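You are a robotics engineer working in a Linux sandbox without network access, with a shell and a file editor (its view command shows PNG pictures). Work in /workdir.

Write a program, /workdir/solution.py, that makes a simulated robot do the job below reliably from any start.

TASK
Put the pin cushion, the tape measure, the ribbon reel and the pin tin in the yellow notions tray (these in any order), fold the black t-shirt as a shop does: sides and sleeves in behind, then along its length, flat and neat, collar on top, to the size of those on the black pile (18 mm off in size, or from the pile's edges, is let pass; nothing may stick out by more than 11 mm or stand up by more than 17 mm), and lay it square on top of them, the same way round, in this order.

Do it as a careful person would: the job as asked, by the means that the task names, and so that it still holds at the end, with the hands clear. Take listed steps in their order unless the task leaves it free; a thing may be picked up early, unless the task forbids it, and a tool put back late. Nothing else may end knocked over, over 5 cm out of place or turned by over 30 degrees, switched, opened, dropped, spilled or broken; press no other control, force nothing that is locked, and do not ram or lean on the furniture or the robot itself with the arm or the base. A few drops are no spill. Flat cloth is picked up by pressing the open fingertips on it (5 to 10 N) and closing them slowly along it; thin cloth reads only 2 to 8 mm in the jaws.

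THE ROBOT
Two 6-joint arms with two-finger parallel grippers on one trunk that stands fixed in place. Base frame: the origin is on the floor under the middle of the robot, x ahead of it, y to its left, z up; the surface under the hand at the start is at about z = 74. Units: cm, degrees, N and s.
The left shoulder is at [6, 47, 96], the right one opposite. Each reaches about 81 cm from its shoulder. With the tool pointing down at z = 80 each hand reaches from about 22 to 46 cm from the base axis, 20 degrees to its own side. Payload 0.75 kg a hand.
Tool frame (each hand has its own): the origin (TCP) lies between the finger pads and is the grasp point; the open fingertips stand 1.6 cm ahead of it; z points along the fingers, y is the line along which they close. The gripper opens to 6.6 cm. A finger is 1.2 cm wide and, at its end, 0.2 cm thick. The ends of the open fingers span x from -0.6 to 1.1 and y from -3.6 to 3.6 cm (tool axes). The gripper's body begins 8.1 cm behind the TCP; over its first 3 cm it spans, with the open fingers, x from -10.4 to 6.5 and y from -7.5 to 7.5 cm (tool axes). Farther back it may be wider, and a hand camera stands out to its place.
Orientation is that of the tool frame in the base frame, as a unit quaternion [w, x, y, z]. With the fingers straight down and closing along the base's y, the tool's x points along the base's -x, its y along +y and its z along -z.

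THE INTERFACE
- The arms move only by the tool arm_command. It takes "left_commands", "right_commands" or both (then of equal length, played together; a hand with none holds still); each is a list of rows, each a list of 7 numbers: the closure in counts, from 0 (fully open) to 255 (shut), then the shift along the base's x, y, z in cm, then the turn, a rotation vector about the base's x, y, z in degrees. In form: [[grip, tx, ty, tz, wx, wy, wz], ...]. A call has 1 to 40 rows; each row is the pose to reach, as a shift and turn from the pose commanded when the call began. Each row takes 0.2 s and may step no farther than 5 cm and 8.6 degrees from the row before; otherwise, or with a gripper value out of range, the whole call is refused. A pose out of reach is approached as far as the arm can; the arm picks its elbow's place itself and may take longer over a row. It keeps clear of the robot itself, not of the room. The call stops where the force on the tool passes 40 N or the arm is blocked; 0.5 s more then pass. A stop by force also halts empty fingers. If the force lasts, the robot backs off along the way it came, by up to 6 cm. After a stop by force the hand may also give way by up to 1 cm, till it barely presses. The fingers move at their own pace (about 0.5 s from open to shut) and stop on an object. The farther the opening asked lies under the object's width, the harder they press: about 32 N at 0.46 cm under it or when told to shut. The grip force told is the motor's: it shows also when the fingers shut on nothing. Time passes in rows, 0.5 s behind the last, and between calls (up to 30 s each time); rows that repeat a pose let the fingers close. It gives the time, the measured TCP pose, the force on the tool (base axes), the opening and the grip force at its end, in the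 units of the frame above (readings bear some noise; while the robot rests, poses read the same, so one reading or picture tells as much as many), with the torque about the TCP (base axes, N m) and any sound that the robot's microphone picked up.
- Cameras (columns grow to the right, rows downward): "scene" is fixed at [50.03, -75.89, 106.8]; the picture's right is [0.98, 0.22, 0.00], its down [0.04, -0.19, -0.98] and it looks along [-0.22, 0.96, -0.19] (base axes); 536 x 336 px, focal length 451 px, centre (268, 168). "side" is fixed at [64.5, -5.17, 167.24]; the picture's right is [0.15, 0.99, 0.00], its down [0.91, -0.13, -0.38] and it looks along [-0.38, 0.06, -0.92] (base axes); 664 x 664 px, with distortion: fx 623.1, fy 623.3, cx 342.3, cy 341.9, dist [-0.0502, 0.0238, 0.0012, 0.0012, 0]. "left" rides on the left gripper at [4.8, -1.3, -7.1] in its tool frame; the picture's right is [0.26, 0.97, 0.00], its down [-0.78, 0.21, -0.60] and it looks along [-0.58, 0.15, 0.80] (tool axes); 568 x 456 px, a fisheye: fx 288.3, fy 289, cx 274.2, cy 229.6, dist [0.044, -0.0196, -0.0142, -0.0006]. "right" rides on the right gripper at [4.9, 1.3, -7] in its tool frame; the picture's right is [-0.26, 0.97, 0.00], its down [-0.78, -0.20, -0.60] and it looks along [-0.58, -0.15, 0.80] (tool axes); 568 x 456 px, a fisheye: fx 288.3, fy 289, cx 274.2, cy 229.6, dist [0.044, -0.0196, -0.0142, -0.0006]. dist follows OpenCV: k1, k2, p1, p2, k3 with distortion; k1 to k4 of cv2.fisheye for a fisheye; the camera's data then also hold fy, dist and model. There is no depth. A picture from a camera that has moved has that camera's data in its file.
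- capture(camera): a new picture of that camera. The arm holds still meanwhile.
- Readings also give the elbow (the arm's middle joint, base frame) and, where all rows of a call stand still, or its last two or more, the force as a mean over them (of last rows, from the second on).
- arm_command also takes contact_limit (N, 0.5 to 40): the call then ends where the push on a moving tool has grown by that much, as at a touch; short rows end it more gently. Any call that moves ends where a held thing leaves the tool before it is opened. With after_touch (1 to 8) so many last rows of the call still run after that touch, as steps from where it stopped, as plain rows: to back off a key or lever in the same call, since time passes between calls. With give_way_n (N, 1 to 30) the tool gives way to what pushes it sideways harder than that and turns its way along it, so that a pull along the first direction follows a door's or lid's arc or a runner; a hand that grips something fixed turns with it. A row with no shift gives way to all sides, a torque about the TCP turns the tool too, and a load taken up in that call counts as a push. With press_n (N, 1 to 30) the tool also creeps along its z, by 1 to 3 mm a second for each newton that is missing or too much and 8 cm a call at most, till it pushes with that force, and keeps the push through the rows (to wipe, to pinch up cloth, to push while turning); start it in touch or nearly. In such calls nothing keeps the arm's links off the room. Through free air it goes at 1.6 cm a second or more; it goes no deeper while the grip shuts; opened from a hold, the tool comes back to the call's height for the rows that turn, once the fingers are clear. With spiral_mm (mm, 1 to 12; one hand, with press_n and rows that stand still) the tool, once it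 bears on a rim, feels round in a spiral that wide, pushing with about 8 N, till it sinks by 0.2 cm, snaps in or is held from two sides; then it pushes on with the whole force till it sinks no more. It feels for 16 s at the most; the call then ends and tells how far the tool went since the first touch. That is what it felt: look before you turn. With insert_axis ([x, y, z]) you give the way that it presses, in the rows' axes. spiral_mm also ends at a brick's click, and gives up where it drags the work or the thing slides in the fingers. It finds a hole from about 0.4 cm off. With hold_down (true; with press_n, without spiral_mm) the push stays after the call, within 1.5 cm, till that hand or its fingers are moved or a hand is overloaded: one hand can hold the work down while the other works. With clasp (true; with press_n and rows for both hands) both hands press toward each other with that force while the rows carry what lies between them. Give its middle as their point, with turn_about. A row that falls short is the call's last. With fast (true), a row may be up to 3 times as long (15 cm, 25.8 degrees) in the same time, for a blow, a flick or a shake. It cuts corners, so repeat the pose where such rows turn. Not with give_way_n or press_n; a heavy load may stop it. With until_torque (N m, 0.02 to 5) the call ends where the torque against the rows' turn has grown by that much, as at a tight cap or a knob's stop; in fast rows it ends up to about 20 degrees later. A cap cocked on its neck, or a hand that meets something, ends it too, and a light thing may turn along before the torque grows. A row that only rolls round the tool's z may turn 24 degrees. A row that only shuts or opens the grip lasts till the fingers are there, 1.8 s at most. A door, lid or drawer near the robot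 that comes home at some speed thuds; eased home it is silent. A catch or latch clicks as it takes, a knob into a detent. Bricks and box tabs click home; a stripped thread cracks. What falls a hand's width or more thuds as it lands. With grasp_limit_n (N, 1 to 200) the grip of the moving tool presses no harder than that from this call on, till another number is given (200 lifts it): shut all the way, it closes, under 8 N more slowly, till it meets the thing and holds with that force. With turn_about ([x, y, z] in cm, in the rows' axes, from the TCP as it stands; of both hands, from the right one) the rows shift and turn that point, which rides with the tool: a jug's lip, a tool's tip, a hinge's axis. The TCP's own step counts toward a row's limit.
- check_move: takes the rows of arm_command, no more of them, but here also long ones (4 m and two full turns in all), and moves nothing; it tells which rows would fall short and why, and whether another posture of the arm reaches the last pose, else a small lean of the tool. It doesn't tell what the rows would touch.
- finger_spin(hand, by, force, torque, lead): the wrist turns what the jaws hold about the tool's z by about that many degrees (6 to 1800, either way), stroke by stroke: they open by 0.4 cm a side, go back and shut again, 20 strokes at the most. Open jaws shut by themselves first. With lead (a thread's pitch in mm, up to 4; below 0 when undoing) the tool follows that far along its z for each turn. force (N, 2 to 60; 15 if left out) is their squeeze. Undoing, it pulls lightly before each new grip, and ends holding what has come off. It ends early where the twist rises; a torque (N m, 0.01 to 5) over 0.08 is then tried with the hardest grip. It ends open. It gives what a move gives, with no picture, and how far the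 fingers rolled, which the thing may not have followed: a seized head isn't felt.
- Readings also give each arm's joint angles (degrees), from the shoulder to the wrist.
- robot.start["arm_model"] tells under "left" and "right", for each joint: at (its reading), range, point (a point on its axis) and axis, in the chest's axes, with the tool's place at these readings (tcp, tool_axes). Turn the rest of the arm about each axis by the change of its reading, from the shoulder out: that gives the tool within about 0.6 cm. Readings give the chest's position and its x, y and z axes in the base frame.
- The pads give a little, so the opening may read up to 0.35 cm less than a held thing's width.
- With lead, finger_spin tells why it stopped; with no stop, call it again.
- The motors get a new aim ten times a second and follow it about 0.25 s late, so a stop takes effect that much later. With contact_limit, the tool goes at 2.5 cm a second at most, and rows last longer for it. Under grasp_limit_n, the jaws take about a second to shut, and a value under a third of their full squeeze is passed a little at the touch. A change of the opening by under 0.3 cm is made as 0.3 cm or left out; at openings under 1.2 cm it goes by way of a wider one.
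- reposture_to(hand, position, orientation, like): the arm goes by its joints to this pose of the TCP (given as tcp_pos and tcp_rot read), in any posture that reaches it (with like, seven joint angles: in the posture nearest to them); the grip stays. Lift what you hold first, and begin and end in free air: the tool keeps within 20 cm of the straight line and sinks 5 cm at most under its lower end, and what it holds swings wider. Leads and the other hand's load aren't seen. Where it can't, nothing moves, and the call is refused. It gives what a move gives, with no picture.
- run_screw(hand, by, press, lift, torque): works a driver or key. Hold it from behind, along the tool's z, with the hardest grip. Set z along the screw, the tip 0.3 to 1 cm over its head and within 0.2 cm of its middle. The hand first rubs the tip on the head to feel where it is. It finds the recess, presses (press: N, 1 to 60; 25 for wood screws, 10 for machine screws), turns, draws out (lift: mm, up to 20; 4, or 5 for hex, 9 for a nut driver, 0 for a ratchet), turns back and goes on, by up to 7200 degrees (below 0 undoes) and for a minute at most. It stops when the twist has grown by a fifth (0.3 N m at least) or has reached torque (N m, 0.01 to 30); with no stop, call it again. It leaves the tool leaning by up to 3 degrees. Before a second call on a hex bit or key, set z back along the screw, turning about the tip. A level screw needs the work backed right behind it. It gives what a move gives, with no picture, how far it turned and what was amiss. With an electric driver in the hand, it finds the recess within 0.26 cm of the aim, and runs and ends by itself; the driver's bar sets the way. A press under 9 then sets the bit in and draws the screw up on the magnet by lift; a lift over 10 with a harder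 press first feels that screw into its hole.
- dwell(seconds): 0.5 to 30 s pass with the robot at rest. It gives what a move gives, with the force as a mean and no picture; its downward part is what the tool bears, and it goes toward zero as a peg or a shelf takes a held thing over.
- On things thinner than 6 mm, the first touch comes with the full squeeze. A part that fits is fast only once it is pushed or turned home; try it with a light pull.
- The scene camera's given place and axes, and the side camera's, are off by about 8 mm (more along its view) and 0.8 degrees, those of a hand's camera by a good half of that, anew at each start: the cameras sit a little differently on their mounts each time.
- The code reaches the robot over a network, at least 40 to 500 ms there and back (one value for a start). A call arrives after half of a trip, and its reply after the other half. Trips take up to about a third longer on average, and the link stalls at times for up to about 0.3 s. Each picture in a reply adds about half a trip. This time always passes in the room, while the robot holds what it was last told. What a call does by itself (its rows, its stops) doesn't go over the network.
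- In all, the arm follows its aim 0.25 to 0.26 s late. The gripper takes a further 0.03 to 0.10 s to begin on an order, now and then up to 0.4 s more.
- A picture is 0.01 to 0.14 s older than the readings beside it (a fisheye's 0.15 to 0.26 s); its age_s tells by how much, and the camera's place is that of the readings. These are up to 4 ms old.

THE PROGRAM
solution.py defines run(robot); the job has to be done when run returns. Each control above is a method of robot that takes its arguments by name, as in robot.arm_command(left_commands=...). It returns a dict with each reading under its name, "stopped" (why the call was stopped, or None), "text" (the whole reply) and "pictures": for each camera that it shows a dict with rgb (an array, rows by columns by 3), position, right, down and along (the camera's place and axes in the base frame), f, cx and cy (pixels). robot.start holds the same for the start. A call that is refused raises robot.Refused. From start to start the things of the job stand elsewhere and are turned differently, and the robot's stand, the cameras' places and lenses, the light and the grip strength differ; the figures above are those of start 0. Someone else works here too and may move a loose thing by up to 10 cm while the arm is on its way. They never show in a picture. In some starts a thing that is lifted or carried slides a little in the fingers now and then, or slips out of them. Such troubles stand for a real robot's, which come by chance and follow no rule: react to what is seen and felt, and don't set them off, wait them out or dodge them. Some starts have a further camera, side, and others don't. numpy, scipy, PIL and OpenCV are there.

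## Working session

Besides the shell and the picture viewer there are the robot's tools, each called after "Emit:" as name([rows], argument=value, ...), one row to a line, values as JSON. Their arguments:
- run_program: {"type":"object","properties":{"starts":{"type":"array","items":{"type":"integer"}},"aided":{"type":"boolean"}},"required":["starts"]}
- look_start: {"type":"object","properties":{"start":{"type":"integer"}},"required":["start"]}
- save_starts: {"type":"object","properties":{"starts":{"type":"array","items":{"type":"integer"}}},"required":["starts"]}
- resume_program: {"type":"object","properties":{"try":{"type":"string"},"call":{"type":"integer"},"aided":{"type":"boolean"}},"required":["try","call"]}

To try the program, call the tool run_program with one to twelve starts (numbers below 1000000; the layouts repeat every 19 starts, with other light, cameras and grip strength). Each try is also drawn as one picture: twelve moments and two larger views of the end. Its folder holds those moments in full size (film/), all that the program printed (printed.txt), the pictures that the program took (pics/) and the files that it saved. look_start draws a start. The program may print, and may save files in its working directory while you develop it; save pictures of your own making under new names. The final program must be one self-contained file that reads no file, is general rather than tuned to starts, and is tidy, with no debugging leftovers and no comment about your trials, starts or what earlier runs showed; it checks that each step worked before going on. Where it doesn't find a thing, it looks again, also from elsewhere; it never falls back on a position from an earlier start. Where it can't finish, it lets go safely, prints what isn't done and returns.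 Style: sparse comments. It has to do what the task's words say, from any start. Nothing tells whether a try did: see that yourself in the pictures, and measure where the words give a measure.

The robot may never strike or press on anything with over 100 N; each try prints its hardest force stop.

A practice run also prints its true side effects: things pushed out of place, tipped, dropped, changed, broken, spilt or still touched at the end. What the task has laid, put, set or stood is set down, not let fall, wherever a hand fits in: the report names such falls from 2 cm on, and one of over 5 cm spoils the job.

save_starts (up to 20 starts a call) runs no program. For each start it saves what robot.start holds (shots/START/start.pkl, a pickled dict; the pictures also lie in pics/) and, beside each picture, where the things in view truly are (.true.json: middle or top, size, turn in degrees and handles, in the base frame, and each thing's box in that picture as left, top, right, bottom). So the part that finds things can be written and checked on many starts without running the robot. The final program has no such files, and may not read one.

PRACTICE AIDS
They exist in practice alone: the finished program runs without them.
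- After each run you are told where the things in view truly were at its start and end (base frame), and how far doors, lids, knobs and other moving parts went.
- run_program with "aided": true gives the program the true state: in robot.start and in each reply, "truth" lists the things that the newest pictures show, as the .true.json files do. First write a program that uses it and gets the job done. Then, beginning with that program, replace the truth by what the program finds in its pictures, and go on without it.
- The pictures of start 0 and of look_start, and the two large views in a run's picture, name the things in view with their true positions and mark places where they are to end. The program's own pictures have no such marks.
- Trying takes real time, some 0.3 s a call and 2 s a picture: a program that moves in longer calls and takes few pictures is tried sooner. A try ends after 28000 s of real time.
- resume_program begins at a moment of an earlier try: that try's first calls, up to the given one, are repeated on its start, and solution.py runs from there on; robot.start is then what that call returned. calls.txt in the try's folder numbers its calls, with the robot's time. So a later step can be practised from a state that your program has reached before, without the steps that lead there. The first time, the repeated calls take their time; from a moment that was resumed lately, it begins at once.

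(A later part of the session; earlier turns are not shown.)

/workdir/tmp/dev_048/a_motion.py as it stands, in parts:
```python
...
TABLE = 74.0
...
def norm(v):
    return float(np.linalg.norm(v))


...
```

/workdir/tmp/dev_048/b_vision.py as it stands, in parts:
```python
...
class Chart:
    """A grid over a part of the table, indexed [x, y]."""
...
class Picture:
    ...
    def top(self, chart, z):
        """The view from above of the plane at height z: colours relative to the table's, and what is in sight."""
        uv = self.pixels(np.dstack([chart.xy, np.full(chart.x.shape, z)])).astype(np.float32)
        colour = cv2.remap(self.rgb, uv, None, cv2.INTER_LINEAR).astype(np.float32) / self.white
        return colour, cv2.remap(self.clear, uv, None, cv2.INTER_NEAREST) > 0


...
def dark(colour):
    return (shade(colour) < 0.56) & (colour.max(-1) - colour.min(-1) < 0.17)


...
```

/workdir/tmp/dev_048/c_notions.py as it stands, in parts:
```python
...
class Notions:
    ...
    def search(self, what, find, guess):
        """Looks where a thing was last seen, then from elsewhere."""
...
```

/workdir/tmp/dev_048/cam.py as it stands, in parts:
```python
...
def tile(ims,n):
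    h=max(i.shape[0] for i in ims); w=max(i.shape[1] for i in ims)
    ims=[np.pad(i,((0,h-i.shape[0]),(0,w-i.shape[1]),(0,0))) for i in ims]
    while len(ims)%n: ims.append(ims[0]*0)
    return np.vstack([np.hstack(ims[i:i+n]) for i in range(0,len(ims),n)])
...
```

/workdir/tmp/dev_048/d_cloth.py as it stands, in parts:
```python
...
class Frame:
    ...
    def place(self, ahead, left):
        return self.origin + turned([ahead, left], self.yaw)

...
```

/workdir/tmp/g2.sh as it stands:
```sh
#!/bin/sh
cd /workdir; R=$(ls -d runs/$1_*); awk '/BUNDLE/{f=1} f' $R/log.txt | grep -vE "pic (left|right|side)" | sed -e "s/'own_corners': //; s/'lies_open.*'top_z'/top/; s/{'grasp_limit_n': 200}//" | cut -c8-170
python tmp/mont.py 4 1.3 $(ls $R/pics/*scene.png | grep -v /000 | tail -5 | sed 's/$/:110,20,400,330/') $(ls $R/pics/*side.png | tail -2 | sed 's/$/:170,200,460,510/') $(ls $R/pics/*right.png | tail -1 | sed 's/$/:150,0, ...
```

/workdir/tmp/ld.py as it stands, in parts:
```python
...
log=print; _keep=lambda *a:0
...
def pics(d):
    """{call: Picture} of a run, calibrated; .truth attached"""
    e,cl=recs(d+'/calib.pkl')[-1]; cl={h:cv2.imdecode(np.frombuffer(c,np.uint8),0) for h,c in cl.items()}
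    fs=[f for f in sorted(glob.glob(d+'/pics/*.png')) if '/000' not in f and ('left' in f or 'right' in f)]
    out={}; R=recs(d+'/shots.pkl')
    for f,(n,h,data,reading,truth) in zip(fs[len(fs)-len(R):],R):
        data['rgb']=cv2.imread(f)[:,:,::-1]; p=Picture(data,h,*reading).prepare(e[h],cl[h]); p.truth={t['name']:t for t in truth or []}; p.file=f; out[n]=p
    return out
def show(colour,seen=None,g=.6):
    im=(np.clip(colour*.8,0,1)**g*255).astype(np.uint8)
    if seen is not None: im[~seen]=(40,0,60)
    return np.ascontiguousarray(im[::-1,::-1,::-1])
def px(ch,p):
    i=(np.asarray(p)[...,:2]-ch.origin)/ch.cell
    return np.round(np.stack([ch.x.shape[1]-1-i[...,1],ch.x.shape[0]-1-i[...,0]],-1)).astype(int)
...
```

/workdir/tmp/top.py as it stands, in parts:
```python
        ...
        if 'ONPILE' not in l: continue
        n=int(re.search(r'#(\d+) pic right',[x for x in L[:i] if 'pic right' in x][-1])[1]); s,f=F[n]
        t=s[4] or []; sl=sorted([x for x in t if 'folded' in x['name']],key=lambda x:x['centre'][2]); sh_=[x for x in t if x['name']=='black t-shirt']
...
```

View /workdir/tmp/a.png

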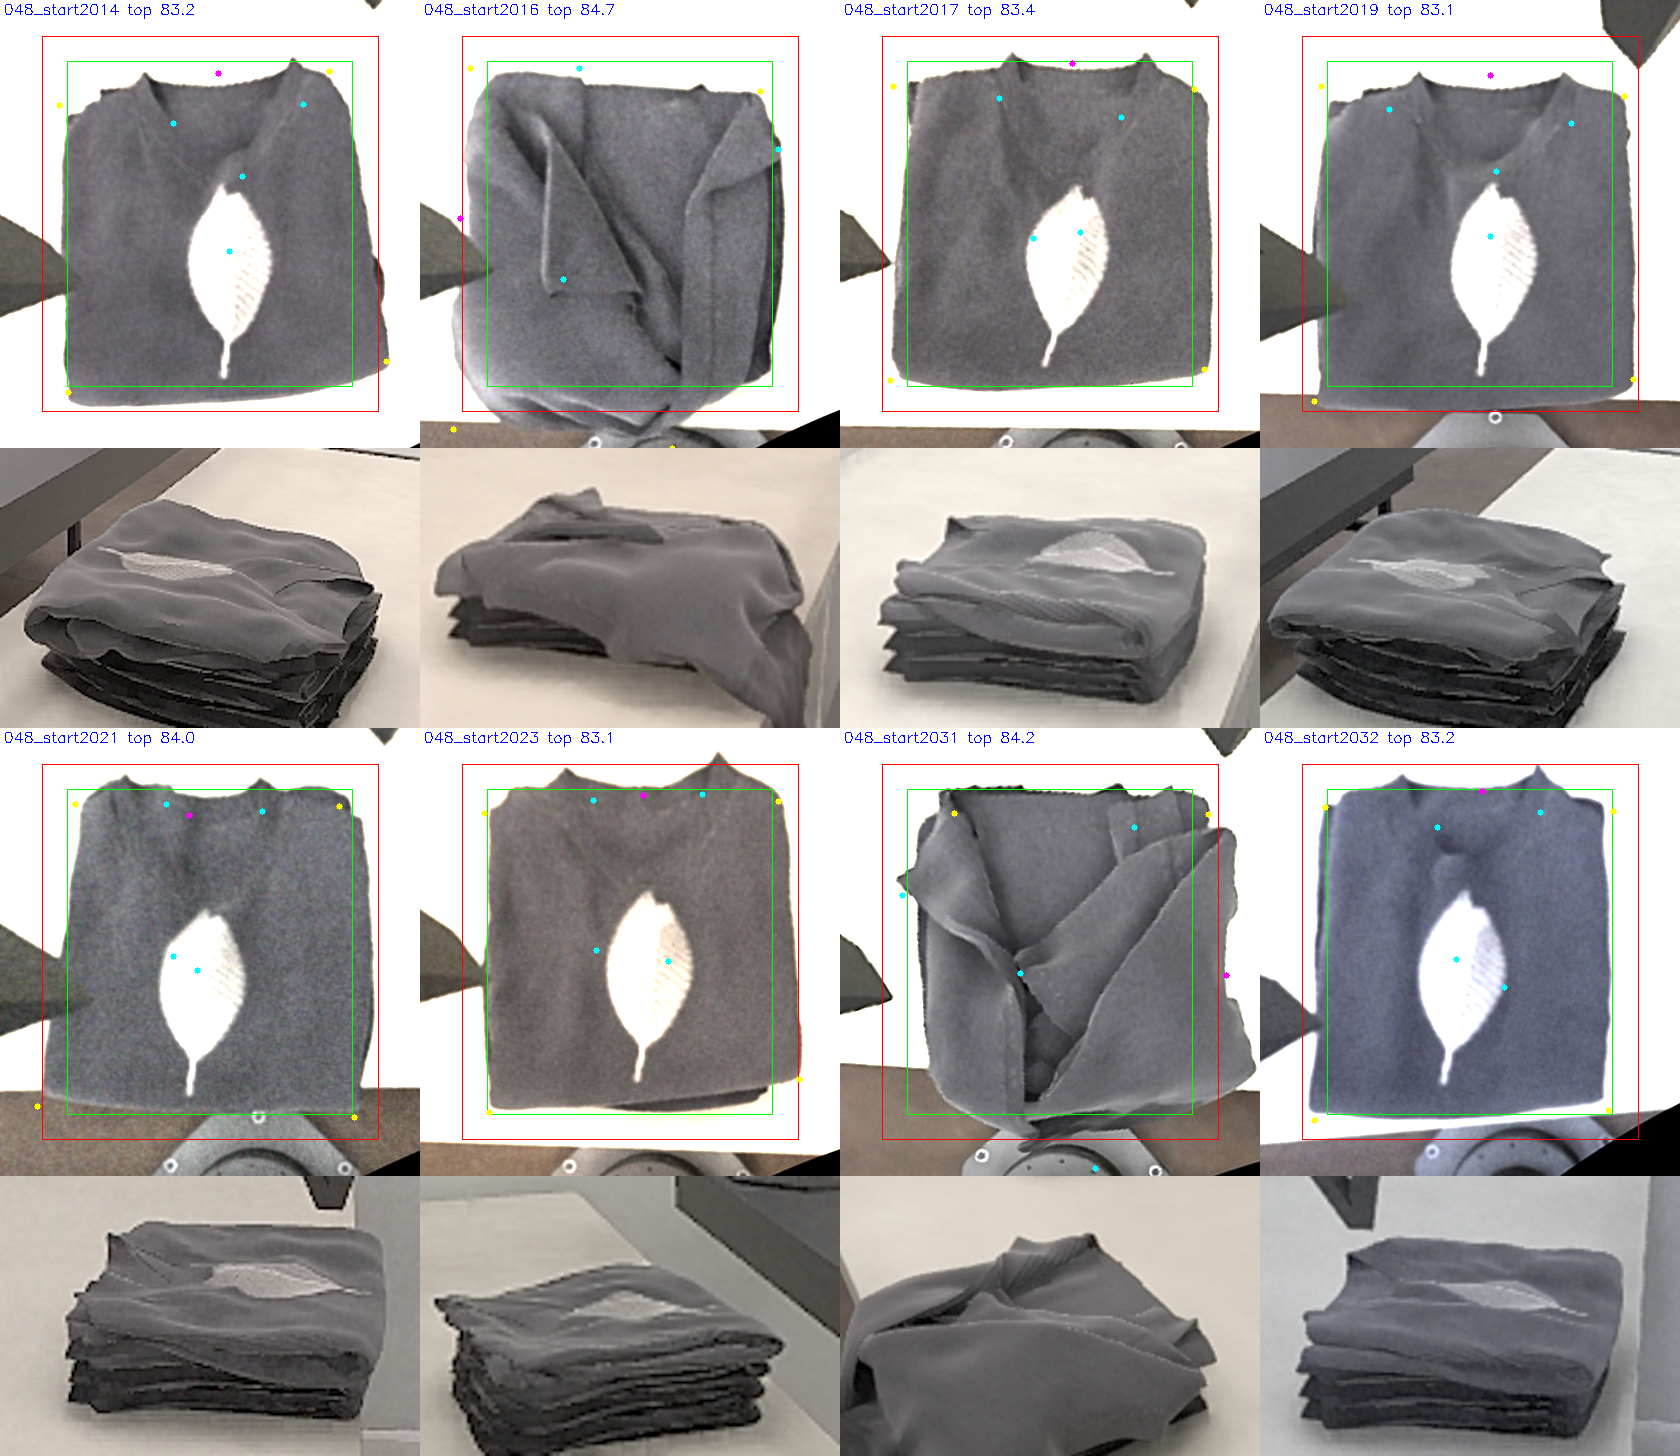

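```bash
cd /workdir; for s in 2016 2031 2014 2017 2019 2021 2023 2032; do echo "== $s"; grep -B5 -A0 " TAKE" runs/048_start$s/log.txt | grep -v " pic " | sed -e "s/{'grasp_limit_n': 200}//" | cut -c8-230; grep -A7 " TAKE" runs/048_start$s/log.txt | grep TAUT| cut -c8-; done; echo; grep -h -B8 " TAKE" runs/048_start2016/log.txt runs/048_start2031/log.txt | grep -v " pic " | cut -c8-400
```

```text
== 2016
#308 t=611.5 l 7 to [58.1, 6.1, 74.1] tilt 36 err [0.2, 2.1, 1.1] F [0, 0, 4] w 3.17  stopped in row 3 (left hand): the force on the tool passed its limit at 40 N (the readings are from after the stop); the commanded pose i
#308 t=611.5 r 7 to [58.8, -5.9, 74.1] tilt 36 err [-0.1, -1.4, 0.8] F [4, 1, 0] w 3.23  stopped in row 3 (left hand): the force on the tool passed its limit at 40 N (the readings are from after the stop); the commanded pos
TEXT ['stops so far: 1, the hardest at 40 N', 'stopped in row 3 (left hand): the force on the tool passed its limit at 40 N (the readings are from after the stop); the commanded pose is now the measured one']
#309 t=612.7 l 3 to [58.2, 8.1, 75.2] tilt 36 err [-0.0, 0.0, -0.0] F [1, -1, 0] w 0.59   
#309 t=612.7 r 3 to [58.7, -7.3, 74.8] tilt 37 err [0.0, -0.0, -0.0] F [2, 2, -1] w 0.44   
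TAKE -15 [[-7.76, 8.04], [-8.23, -7.43]] [0.59, 0.44]
TAUT 9.75 8.77
== 2031
#258 t=541.1 l 7 to [58.3, 6.7, 74.0] tilt 35 err [0.0, 1.7, 2.5] F [3, -2, 3] w 5.44  stopped in row 2 (left hand): the force on the tool passed its limit at 40 N (the readings are from after the stop); the commanded pose 
#258 t=541.1 r 7 to [58.6, -6.6, 74.0] tilt 35 err [0.1, -1.9, 1.7] F [6, 3, 1] w 4.2  stopped in row 2 (left hand): the force on the tool passed its limit at 40 N (the readings are from after the stop); the commanded pose 
TEXT ['stops so far: 1, the hardest at 40 N', 'stopped in row 2 (left hand): the force on the tool passed its limit at 40 N (the readings are from after the stop); the commanded pose is now the measured one']
#259 t=543.0 l 3 to [58.3, 8.4, 76.5] tilt 37 err [-0.1, 0.3, -0.1] F [-2, 0, 1] w 0.32   
#259 t=543.0 r 3 to [58.7, -8.4, 75.7] tilt 36 err [-0.1, 0.0, -0.1] F [2, 1, 0] w 0.4   
TAKE -12 [[-8.6, 8.59], [-8.64, -8.26]] [0.32, 0.4]
TAUT 10.11 9.46
== 2014
#268 t=542.6 l 14 to [56.8, 9.2, 75.2] tilt 34 err [-0.0, 0.1, 1.0] F [-10, 7, 11] w 6.56   
#268 t=542.6 r 14 to [56.9, -7.6, 75.2] tilt 34 err [0.6, -0.0, 1.0] F [-9, -7, 12] w 6.58   
#269 t=544.7 l 7 to [57.0, 7.2, 73.9] tilt 34 err [0.5, 0.3, 0.7] F [-5, 4, 5] w 0.61   
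#269 t=544.7 r 7 to [57.1, -5.7, 73.9] tilt 34 err [1.0, -0.2, 1.0] F [-6, -4, 7] w 0.7   
TAKE -6 [[-7.52, 6.92], [-7.52, -5.98]] [0.61, 0.7]
TAUT 10.7 9.5
== 2017
#242 t=472.7 l 15 to [57.8, 8.3, 75.2] tilt 35 err [0.7, 0.2, 1.0] F [-12, 9, 14] w 6.54   
#242 t=472.7 r 15 to [58.6, -8.8, 75.2] tilt 35 err [0.2, -0.2, 0.7] F [-6, -6, 10] w 6.59   
#243 t=475.3 l 7 to [58.2, 6.4, 74.0] tilt 35 err [1.0, -0.1, 1.0] F [-4, 4, 6] w 0.83   
#243 t=475.3 r 7 to [58.8, -6.9, 74.0] tilt 35 err [0.6, -0.2, 0.7] F [-5, -4, 4] w 0.48   
TAKE -12 [[-8.3, 6.58], [-8.3, -6.67]] [0.83, 0.48]
TAUT 10.45 9.4
== 2019
#223 t=442.1 l 14 to [57.6, 9.5, 75.2] tilt 34 err [0.1, 0.1, 0.7] F [-12, 8, 12] w 6.58   
#223 t=442.1 r 14 to [57.3, -8.2, 75.2] tilt 34 err [0.1, -0.2, 0.9] F [-12, -8, 12] w 6.58   
#224 t=444.2 l 7 to [57.7, 7.6, 73.9] tilt 34 err [0.5, 0.0, 0.8] F [-5, 4, 5] w 0.62   
#224 t=444.2 r 7 to [57.6, -6.3, 73.9] tilt 34 err [0.6, -0.2, 0.8] F [-6, -4, 5] w 0.62   
TAKE -6 [[-8.39, 6.96], [-8.39, -6.85]] [0.62, 0.62]
TAUT 10.71 9.5
== 2021
#232 t=451.4 l 14 to [58.5, 9.2, 75.2] tilt 35 err [0.3, 0.1, 0.9] F [-9, 5, 9] w 6.54   
#232 t=451.4 r 14 to [58.2, -8.2, 75.2] tilt 35 err [0.2, -0.1, 0.9] F [-2, -1, 5] w 6.58   
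#233 t=453.9 l 7 to [58.8, 7.3, 74.0] tilt 35 err [0.5, -0.1, 1.2] F [-6, 3, 6] w 0.73   
#233 t=453.9 r 7 to [58.5, -6.3, 74.0] tilt 35 err [0.4, -0.1, 0.8] F [-4, -3, 4] w 0.46   
TAKE -9 [[-8.09, 6.46], [-8.09, -7.06]] [0.73, 0.46]
TAUT 10.61 9.49
== 2023
#365 t=703.1 l 15 to [58.9, 8.6, 75.2] tilt 35 err [0.4, 0.2, 1.3] F [-13, 9, 14] w 6.59   
#365 t=703.1 r 15 to [58.6, -7.9, 75.2] tilt 35 err [0.5, -0.2, 1.1] F [-11, -9, 16] w 6.59   
#366 t=705.1 l 7 to [59.2, 6.7, 74.0] tilt 35 err [0.7, 0.4, 1.3] F [-5, 4, 6] w 0.79   
#366 t=705.1 r 7 to [59.0, -6.0, 74.0] tilt 35 err [0.8, -0.1, 1.1] F [-4, -4, 5] w 0.65   
TAKE -12 [[-8.03, 6.29], [-8.03, -6.33]] [0.79, 0.65]
TAUT 10.42 9.44
== 2032
#259 t=590.0 l 15 to [58.2, 8.3, 75.2] tilt 35 err [0.3, 0.1, 1.1] F [-16, 12, 19] w 6.55   
#259 t=590.0 r 15 to [58.2, -7.9, 75.2] tilt 35 err [0.5, 0.1, 0.8] F [-10, -7, 12] w 6.58   
#260 t=592.5 l 7 to [58.6, 6.3, 74.0] tilt 35 err [0.9, 0.3, 1.1] F [-4, 4, 7] w 0.66   
#260 t=592.5 r 7 to [58.6, -6.0, 74.0] tilt 35 err [0.7, 0.2, 0.8] F [-6, -4, 5] w 0.73   
TAKE -12 [[-8.41, 6.27], [-8.41, -6.03]] [0.66, 0.73]
TAUT 9.91 9.01

#307 t=610.2 l 15 to [57.5, 8.0, 75.3] tilt 36 err [0.5, 0.2, 0.8] F [-12, 9, 16] w 6.53   
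#307 t=610.2 r 15 to [58.4, -7.9, 75.3] tilt 36 err [0.0, 0.2, 0.1] F [-4, -2, 1] w 6.57   
#308 t=611.5 l 7 to [58.1, 6.1, 74.1] tilt 36 err [0.2, 2.1, 1.1] F [0, 0, 4] w 3.17 {'grasp_limit_n': 200} stopped in row 3 (left hand): the force on the tool passed its limit at 40 N (the readings are from after the stop); the commanded pose is now the measured one NOTOK
#308 t=611.5 r 7 to [58.8, -5.9, 74.1] tilt 36 err [-0.1, -1.4, 0.8] F [4, 1, 0] w 3.23 {'grasp_limit_n': 200} stopped in row 3 (left hand): the force on the tool passed its limit at 40 N (the readings are from after the stop); the commanded pose is now the measured one NOTOK
TEXT ['stops so far: 1, the hardest at 40 N', 'stopped in row 3 (left hand): the force on the tool passed its limit at 40 N (the readings are from after the stop); the commanded pose is now the measured one']
#309 t=612.7 l 3 to [58.2, 8.1, 75.2] tilt 36 err [-0.0, 0.0, -0.0] F [1, -1, 0] w 0.59   
#309 t=612.7 r 3 to [58.7, -7.3, 74.8] tilt 37 err [0.0, -0.0, -0.0] F [2, 2, -1] w 0.44   
TAKE -15 [[-7.76, 8.04], [-8.23, -7.43]] [0.59, 0.44]

#257 t=540.1 l 14 to [57.9, 8.6, 75.2] tilt 35 err [0.4, 0.1, 1.5] F [-18, 14, 21] w 6.53   
#257 t=540.1 r 14 to [58.3, -8.5, 75.2] tilt 35 err [0.3, 0.1, 1.1] F [-13, -10, 14] w 6.57   
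#258 t=541.1 l 7 to [58.3, 6.7, 74.0] tilt 35 err [0.0, 1.7, 2.5] F [3, -2, 3] w 5.44 {'grasp_limit_n': 200} stopped in row 2 (left hand): the force on the tool passed its limit at 40 N (the readings are from after the stop); the commanded pose is now the measured one NOTOK
#258 t=541.1 r 7 to [58.6, -6.6, 74.0] tilt 35 err [0.1, -1.9, 1.7] F [6, 3, 1] w 4.2 {'grasp_limit_n': 200} stopped in row 2 (left hand): the force on the tool passed its limit at 40 N (the readings are from after the stop); the commanded pose is now the measured one NOTOK
TEXT ['stops so far: 1, the hardest at 40 N', 'stopped in row 2 (left hand): the force on the tool passed its limit at 40 N (the readings are from after the stop); the commanded pose is now the measured one']
#259 t=543.0 l 3 to [58.3, 8.4, 76.5] tilt 37 err [-0.1, 0.3, -0.1] F [-2, 0, 1] w 0.32   
#259 t=543.0 r 3 to [58.7, -8.4, 75.7] tilt 36 err [-0.1, 0.0, -0.1] F [2, 1, 0] w 0.4   
TAKE -12 [[-8.6, 8.59], [-8.64, -8.26]] [0.32, 0.4]
```

```bash
cd /workdir; for d in runs/048_*; do echo "== $d"; grep -h NOTOK $d/log.txt | awk '{k=$0} {print}' | sed -e "s/{'grasp_limit_n': 200}/G/" | cut -c8-150 | awk 'NR<=10'; done
```

```text
== runs/048_start2014
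#115 t=202.8 l 25 to [24.5, 16.0, 75.3] tilt 0 err [45.7, -0.1, 43.4] F [0, 0, 0] w 0.14  stopped in row 8 (right hand): the held thing left th
#115 t=202.8 r 25 to [24.5, -16.0, 75.3] tilt 0 err [45.5, -0.1, 44.0] F [-4, -2, -2] w 0.0  stopped in row 8 (right hand): the held thing left
#250 t=508.2 r 20 to [39.1, -18.7, 74.5] tilt 17 err [0.1, -15.2, -0.0] F [2, 0, -1] w 6.59  stopped in row 5 (right hand): the force on the to
#255 t=518.5 r 20 to [39.1, -18.8, 74.5] tilt 17 err [1.0, -15.4, 0.0] F [1, 1, -1] w 6.59  stopped in row 6 (right hand): the force on the too
#312 t=673.3 r 12 to [33.8, -52.8, 74.3] tilt 5 err [-3.9, -0.1, -0.2] F [-3, 2, 10] w 6.54  stopped in row 4 (right hand): the force on the to
#316 t=681.1 r 11 to [29.4, -52.9, 74.3] tilt 2 err [-0.1, 0.3, -0.2] F [0, 0, 6] w 6.54  stopped in row 11 (right hand): the force on the tool
#321 t=689.6 r 12 to [33.8, -52.6, 74.3] tilt 5 err [-4.3, -0.3, -0.2] F [-1, 1, 10] w 6.54  stopped in row 4 (right hand): the force on the to
== runs/048_start2016
#308 t=611.5 l 7 to [58.1, 6.1, 74.1] tilt 36 err [0.2, 2.1, 1.1] F [0, 0, 4] w 3.17 G stopped in row 3 (left hand): the force on the tool pass
#308 t=611.5 r 7 to [58.8, -5.9, 74.1] tilt 36 err [-0.1, -1.4, 0.8] F [4, 1, 0] w 3.23 G stopped in row 3 (left hand): the force on the tool p
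== runs/048_start2017
== runs/048_start2019
== runs/048_start2021
#224 t=441.5 r 20 to [33.9, -16.2, 74.5] tilt 16 err [1.3, -1.2, 0.6] F [0, 1, 3] w 6.58  stopped in row 20 (right hand): the force on the tool
== runs/048_start2023
== runs/048_start2025
== runs/048_start2027
== runs/048_start2028
== runs/048_start2030
== runs/048_start2031
#258 t=541.1 l 7 to [58.3, 6.7, 74.0] tilt 35 err [0.0, 1.7, 2.5] F [3, -2, 3] w 5.44 G stopped in row 2 (left hand): the force on the tool pas
#258 t=541.1 r 7 to [58.6, -6.6, 74.0] tilt 35 err [0.1, -1.9, 1.7] F [6, 3, 1] w 4.2 G stopped in row 2 (left hand): the force on the tool pas
#271 t=597.9 l 36 to [38.2, 0.5, 85.9] tilt 23 err [5.7, 1.0, 0.1] F [0, 0, 0] w 4.94  stopped in row 29 (right hand): the held thing left the 
#271 t=597.9 r 36 to [38.9, -15.4, 85.9] tilt 23 err [6.1, -0.7, 0.2] F [0, 0, -1] w 5.0  stopped in row 29 (right hand): the held thing left t
#300 t=673.6 r 12 to [48.3, -64.9, 74.5] tilt 17 err [-7.5, 5.7, -0.1] F [-3, 3, 9] w 6.57  stopped in row 4 (right hand): the force on the too
#305 t=682.6 r 12 to [48.2, -65.0, 74.5] tilt 16 err [-7.5, 5.5, -0.1] F [-2, 2, 9] w 6.57  stopped in row 4 (right hand): the force on the too
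#310 t=691.6 r 12 to [48.2, -65.0, 74.5] tilt 16 err [-7.5, 5.6, -0.1] F [-2, 3, 9] w 6.57  stopped in row 4 (right hand): the force on the too
#315 t=700.7 r 12 to [48.2, -65.0, 74.5] tilt 16 err [-7.4, 5.4, -0.1] F [-3, 2, 11] w 6.55  stopped in row 4 (right hand): the force on the to
#320 t=709.8 r 12 to [48.2, -65.0, 74.5] tilt 16 err [-7.4, 5.3, -0.1] F [-3, 3, 9] w 6.57  stopped in row 4 (right hand): the force on the too
#325 t=718.9 r 12 to [48.1, -64.9, 74.5] tilt 16 err [-7.5, 5.3, -0.1] F [-2, 2, 11] w 6.57  stopped in row 4 (right hand): the force on the to
== runs/048_start2032
#35 t=63.3 l 3 to [64.0, 48.3, 82.0] tilt 10 err [-1.0, -0.1, -3.0] F [6, 1, -18] w 2.62   NOTOK
#36 t=64.6 l 7 to [61.1, 39.3, 95.0] tilt 0 err [1.8, 8.1, -15.0] F [1, -1, 1] w 4.2  stopped in row 2 (left hand): the force on the tool passe
#46 t=81.8 l 11 to [66.4, 36.6, 78.7] tilt 9 err [-7.9, -4.6, 0.4] F [2, -1, 1] w 0.96  stopped in row 8 (left hand): the held thing left the t
#301 t=729.7 r 12 to [43.0, -54.3, 74.5] tilt 16 err [-4.1, 8.2, -0.2] F [-7, 0, 11] w 6.45  stopped in row 8 (right hand): the force on the to
#325 t=786.1 l 2 to [62.8, 48.5, 75.0] tilt 10 err [1.7, 0.2, 5.8] F [-4, -1, 4] w 2.6  stopped in row 2 (left hand): the force on the tool pas
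```

```bash
cd /workdir; cat tmp/h.py | head -50; awk '/STEP/{f=1} f' runs/048_start2028/log.txt | grep -vE " pic (left|right)" | sed -e "s/'own_corners': //; s/'lies_open.*'top_z'/top/; s/{'grasp_limit_n': 200}/G/" | cut -c8-200 | head -90
```

```text
"""h.py run[:call|:all|:a-b]... : merged hand-camera top views of surveys (left+right picture pairs)"""
exec(open('tmp/ld.py').read())
ims=[]
box=[float(v) for v in os.environ.get('B','17 77 -32 32').split()]
ch=Chart(*box,(box[1]-box[0])/float(os.environ.get('H',420)))
for a in sys.argv[1:]:
    d,_,n=a.partition(':'); P=pics('runs/'+d)
    pairs=[k for k in sorted(P) if k>30 and P[k].hand=='right' and k-1 in P and P[k-1].hand=='left' and P[k].place[2]>TABLE+30]
    if n=='all': pairs=pairs[1:]
    elif '-' in n: pairs=[k for k in pairs if int(n.split('-')[0])<=k<=int(n.split('-')[1])]
    else: pairs=[k for k in pairs if k<=int(n or 9999)][-1:]
    for k1 in pairs:
        ks=[k1-1,k1]
        views=[P[k].top(ch,TABLE+.3) for k in ks]
        w=[s*1.0/(1+np.linalg.norm(ch.xy-P[k].place[:2],axis=-1))**6*(1+1e4*~dark(c)) for k,(c,s) in zip(ks,views)]
        c=np.where((w[0]>w[1])[...,None],views[0][0],views[1][0])
        im=show(c*1.6,views[0][1]|views[-1][1],.8)
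        if ch.x.shape[0]>280: grid(im,ch)
        t=P[k1].truth.get('black t-shirt')
        if t and 'own_corners' in t:
            for i,q in enumerate(t['own_corners']+[t['neck']]): cv2.putText(im,'0123N'[i],tuple((px(ch,q)+[-4,4]).tolist()),0,.42,(0,160,0) if i in (0,3) else (255,0,200),1)
        cv2.putText(im,'%s:%d'%(d[9:],k1),(20,22),0,.45,(255,0,0)); ims.append(im)
cv2.imwrite('tmp/a.png',tile(ims,int(os.environ.get('C',3))))
STEP
#89 t=145.5 l 7 to [35.8, 14.0, 112.0] tilt 0 err [0.2, -0.1, -0.0] F [-3, 4, -3] w 6.5   
#89 t=145.5 r 7 to [35.8, -14.0, 112.0] tilt 0 err [0.2, -0.0, 0.1] F [-4, -5, -4] w 6.6   
#92 pic side {[[51.8, -17.7, 74.2], [58.3, -22.8, 74.4], [58.2, -28.5, 74.1], [54.2, -10.9, 74.1]], 'neck': [69.4, -22.6, 74.9], top: 82.8}
hem? []
diagonal? {'left': [52.15, -9.1], 'right': [56.65, -29.8]} 16.1 -8.57
#93 t=148.9 l 6 to [34.0, 32.0, 104.0] tilt 0 err [0.1, -0.1, 0.4] F [2, -1, 2] w 6.5   
#94 t=151.3 r 8 to [56.7, -20.2, 103.0] tilt 13 err [0.2, -0.0, 0.2] F [-5, -3, -2] w 6.6   
#96 t=156.7 r 18 to [53.0, -10.3, 74.0] tilt 15 err [0.2, -0.0, 0.5] F [-4, -4, 5] w 5.5   
#97 t=158.8 r 6 to [53.0, -10.3, 74.3] tilt 15 err [0.2, 0.0, 0.4] F [-2, -2, -1] w 0.55 G  
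STEP
#98 t=167.4 r 39 to [35.8, -45.1, 91.0] tilt 14 err [0.0, 0.1, 0.0] F [0, 0, 1] w 0.53   
#98 t=167.4 l 39 to [38.8, 5.0, 104.0] tilt 5 err [0.1, 0.0, 0.1] F [-3, 4, -3] w 6.5   
LOWEST left [37.45, -7.0]
#100 pic side {[[37.7, -30.2, 74.2], [35.0, -6.7, 74.4], [39.8, -10.6, 74.1], [37.6, -43.7, 90.2]], 'neck': [31.1, -32.2, 74.1], top: 93.4}
#101 t=173.2 l 20 to [36.8, -8.4, 74.3] tilt 32 err [0.0, -0.4, 0.9] F [-3, 4, 6] w 5.62   
#102 t=175.2 l 6 to [36.8, -8.4, 74.6] tilt 32 err [0.1, -0.4, 0.6] F [3, -3, 0] w 0.31 G  
SPAN 41.47
#103 t=183.6 l 38 to [35.8, 45.1, 91.0] tilt 14 err [0.0, -0.1, -0.1] F [0, 0, 1] w 0.29   
#103 t=183.6 r 38 to [38.8, -5.0, 104.0] tilt 5 err [0.3, -0.0, 0.2] F [-4, -5, -2] w 6.6   
LOWEST right [48.85, 2.0]
#105 pic side {[[37.9, 37.6, 74.1], [35.5, 44.3, 89.0], [42.5, 19.9, 74.1], [53.3, 2.5, 74.6]], 'neck': [34.7, 10.7, 74.4], top: 92.3}
#106 t=189.3 r 17 to [48.7, 3.5, 74.3] tilt 32 err [0.3, 0.2, 0.5] F [-3, -3, 2] w 5.58   
#107 t=191.3 r 6 to [48.7, 3.5, 74.6] tilt 32 err [0.1, 0.2, 0.2] F [-1, 0, -1] w 0.53 G  
SPAN 48.24
#108 t=193.1 l 5 to [35.8, 45.1, 92.0] tilt 14 err [0.1, -0.0, 0.2] F [1, 0, -2] w 0.29   
#108 t=193.1 r 5 to [48.7, 3.5, 92.0] tilt 32 err [0.1, 0.1, -0.2] F [1, 1, -2] w 0.53   
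#109 t=199.9 l 30 to [32.2, 24.1, 76.0] tilt 9 err [0.1, -0.0, 0.1] F [0, -1, 2] w 0.29   
#109 t=199.9 r 30 to [32.2, -24.1, 76.0] tilt 9 err [0.2, 0.0, 0.1] F [1, 0, 0] w 0.5   
#110 t=201.5 l 3 to [32.2, 24.1, 83.0] tilt 9 err [0.1, -0.1, 0.2] F [0, 0, -3] w 3.98   
#110 t=201.5 r 3 to [32.2, -24.1, 83.0] tilt 9 err [0.2, 0.0, 0.3] F [-1, 0, -1] w 4.01   
STEP
#111 t=204.3 l 10 to [35.8, 14.0, 112.0] tilt 0 err [0.2, 0.1, 0.1] F [-5, 4, -3] w 6.55   
#111 t=204.3 r 10 to [35.8, -14.0, 112.0] tilt 0 err [0.3, -0.1, 0.1] F [-4, -4, -4] w 6.6   
#114 pic side {[[55.0, 8.2, 76.0], [32.9, 24.6, 74.1], [65.9, 6.9, 74.6], [34.1, -26.6, 75.1]], 'neck': [51.9, -17.7, 74.2], top: 77.5}
flat? [58.25, -12.48, -33.31] [1.44, 12.88, 17.28] 0.0
hem? []
diagonal? {'left': [31.15, 25.4], 'right': [33.85, -26.8]} 33.84 6.66
#115 t=209.6 l 15 to [64.5, 7.0, 74.4] tilt 42 err [0.5, -0.1, 1.0] F [-5, 2, 4] w 5.53   
#115 t=209.6 r 15 to [34.1, -25.2, 74.1] tilt 0 err [0.0, -0.1, 0.1] F [-1, -1, 2] w 5.7   
#116 t=211.6 l 6 to [64.5, 7.0, 74.7] tilt 42 err [0.3, -0.5, 0.7] F [-1, 0, 2] w 0.31 G  
#116 t=211.6 r 6 to [34.1, -25.2, 74.4] tilt 0 err [-0.1, -0.2, 0.0] F [1, -1, -2] w 0.44 G  
#117 t=213.4 l 5 to [64.5, 7.0, 92.0] tilt 42 err [0.1, -0.3, -0.2] F [0, 0, -1] w 0.31   
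#117 t=213.4 r 5 to [34.1, -25.2, 92.0] tilt 0 err [0.1, 0.0, 0.2] F [1, 0, -2] w 0.43   
#118 t=220.3 l 30 to [27.2, 22.5, 76.0] tilt 9 err [0.1, -0.0, 0.1] F [0, -2, 2] w 0.3   
#118 t=220.3 r 30 to [27.2, -22.5, 76.0] tilt 9 err [0.3, 0.1, 0.2] F [1, 2, 1] w 0.43   
#119 t=221.9 l 3 to [27.2, 22.5, 83.0] tilt 9 err [0.1, -0.0, 0.1] F [1, 0, -2] w 4.0   
#119 t=221.9 r 3 to [27.2, -22.5, 83.0] tilt 9 err [0.3, 0.0, 0.3] F [0, 0, -2] w 4.03   
STEP
#120 t=224.7 l 10 to [35.8, 14.0, 112.0] tilt 0 err [-0.0, -0.1, 0.0] F [-4, 4, -4] w 6.6   
#120 t=224.7 r 10 to [35.8, -14.0, 112.0] tilt 0 err [0.1, 0.0, 0.1] F [-3, -4, -3] w 6.6   
#123 t=227.9 l 7 to [35.8, 34.0, 112.0] tilt 0 err [-0.0, -0.1, 0.2] F [2, -2, 2] w 6.6   
#123 t=227.9 r 7 to [35.8, -34.0, 112.0] tilt 0 err [0.2, -0.1, 0.3] F [3, 2, 2] w 6.6   
#126 t=230.4 l 4 to [34.0, 32.0, 104.0] tilt 0 err [0.1, -0.0, 0.3] F [3, -1, 1] w 6.6   
#127 t=232.1 r 4 to [34.0, -32.0, 104.0] tilt 0 err [0.2, 0.0, 0.4] F [3, 2, 1] w 6.6   
FAILED folding the shirt and laying it on the pile Traceback (most recent call last):
"solution.py", line 1661, in attempt
p()
~^^
"solution.py", line 1639, in stack
f.fold()
~~~~~~^^
"solution.py", line 1489, in fold
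frame := self.advance():
         ~~~~~~~~~~~~^^
"solution.py", line 1296, in advance
f.survey()
~~~~~~~~^^
"solution.py", line 1042, in survey
se Trouble("the shirt is not to be seen")
th>.Trouble: the shirt is not to be seen

#128 t=233.3 l 2 to [34.0, 32.0, 104.0] tilt 0 err [0.1, 0.0, 0.3] F [2, -2, 1] w 6.6   
#129 t=234.5 r 2 to [34.0, -32.0, 104.0] tilt 0 err [0.2, -0.0, 0.3] F [3, 2, 2] w 6.6   
#130 t=237.3 l 10 to [61.6, 39.4, 95.0] tilt 1 err [0.1, -0.0, 0.3] F [-7, 1, -2] w 6.6   
#132 t=241.4 l 14 to [56.0, 40.1, 81.0] tilt 0 err [0.1, 0.1, 0.1] F [3, -1, 0] w 2.62   
#133 t=242.6 l 2 to [56.0, 40.1, 75.0] tilt 0 err [0.0, -0.0, 0.1] F [0, 0, 1] w 2.62   
#134 t=243.8 l 1 to [56.0, 40.1, 75.0] tilt 0 err [-0.0, -0.0, 0.0] F [1, 0, 4] w 0.22 G  
#135 t=247.2 l 13 to [58.1, 21.1, 75.6] tilt 0 err [-0.1, 0.0, -0.1] F [-6, 2, -1] w 0.22   
#136 t=248.2 l 1 to [58.1, 21.1, 75.0] tilt 0 err [0.1, -0.0, 0.2] F [-7, 4, 2] w 0.22   
#137 t=249.4 l 1 to [58.1, 21.1, 75.0] tilt 0 err [0.1, -0.1, 0.2] F [-6, 3, 1] w 2.62   
#138 t=250.8 l 3 to [58.1, 21.1, 82.0] tilt 0 err [0.2, -0.0, -0.2] F [0, 0, -2] w 2.62   
#139 t=254.6 l 15 to [63.3, 20.2, 95.0] tilt 19 err [0.2, 0.0, 1.0] F [-5, 2, -2] w 6.6   
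#141 t=256.7 l 4 to [62.7, 20.3, 101.0] tilt 23 err [0.2, 0.1, -0.2] F [1, -1, -2] w 6.6   
#143 t=259.8 l 9 to [38.1, 13.0, 105.0] tilt 0 err [0.1, -0.1, 0.0] F [4, -4, 2] w 6.6   
#145 t=262.3 l 6 to [34.0, 32.0, 104.0] tilt 0 err [0.1, -0.1, 0.4] F [3, -1, 0] w 6.6   
#146 t=263.5 r 2 to [34.0, -32.0, 104.0] tilt 0 err [0.1, 0.0, 0.4] F [1, 0, 0] w 6.6   
#147 t=266.5 l 11 to [64.4, 20.3, 95.0] tilt 22 err [0.1, -0.2, 0.2] F [-7, 3, -1] w 6.6   
#149 t=268.6 l 4 to [63.8, 20.4, 101.0] tilt 26 err [0.1, -0.1, -0.2] F [1, -1, -1] w 6.6   
#151 t=271.7 l 9 to [38.1, 13.0, 105.0] tilt 0 err [0.1, -0.1, 0.1] F [4, -4, 2] w 6.6   
```

```bash
cd /workdir; cat > tmp/seq.py <<'EOF'
"""seq.py RUN... : one row per run: the surveys that follow STEP or precede STRIP"""
exec(open('tmp/ld.py').read())
import glob,re
box=[float(v) for v in os.environ.get('B','17 82 -38 42').split()]
ch=Chart(*box,(box[1]-box[0])/float(os.environ.get('H',170))); rows=[]
C=int(os.environ.get('C',10))
for d in sum([sorted(glob.glob('runs/'+a+'*')) for a in sys.argv[1:]],[]):
    P=pics(d); L=open(d+'/log.txt').read().split('\n'); ks=[]; on=False
    for i,l in enumerate(L):
        if l.endswith('STEP'): on=True
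        if l.endswith('FLAT'): on=False
        m=re.search(r'#(\d+) pic right',l)
        if on and m and 'pic left' in L[i-1]: ks.append(int(m[1]))
    ims=[]
    for k1 in ks[1:][:int(os.environ.get('N',99))]:
        kk=[k1-1,k1]; views=[P[k].top(ch,TABLE+.3) for k in kk]
        w=[s*1.0/(1+np.linalg.norm(ch.xy-P[k].place[:2],axis=-1))**6*(1+1e4*~dark(c)) for k,(c,s) in zip(kk,views)]
        im=show(np.where((w[0]>w[1])[...,None],views[0][0],views[1][0])*1.6,views[0][1]|views[-1][1],.8)
        t=P[k1].truth.get('black t-shirt')
        if t and 'own_corners' in t:
            for i,q in enumerate(t['own_corners']+[t['neck']]): cv2.putText(im,'0123N'[i],tuple((px(ch,q)+[-4,4]).tolist()),0,.42,(0,160,0) if i in (0,3) else (255,0,200),1)
        cv2.putText(im,'%s:%d'%(d[14:],k1),(4,12),0,.42,(255,0,0)); ims.append(im)
    rows+=ims+([0*ims[0]]*(-len(ims)%C) if os.environ.get('R') and ims else [])
cv2.imwrite('tmp/a.png',tile(rows,C))
EOF
python tmp/seq.py 048
```

```text
(no output)
```

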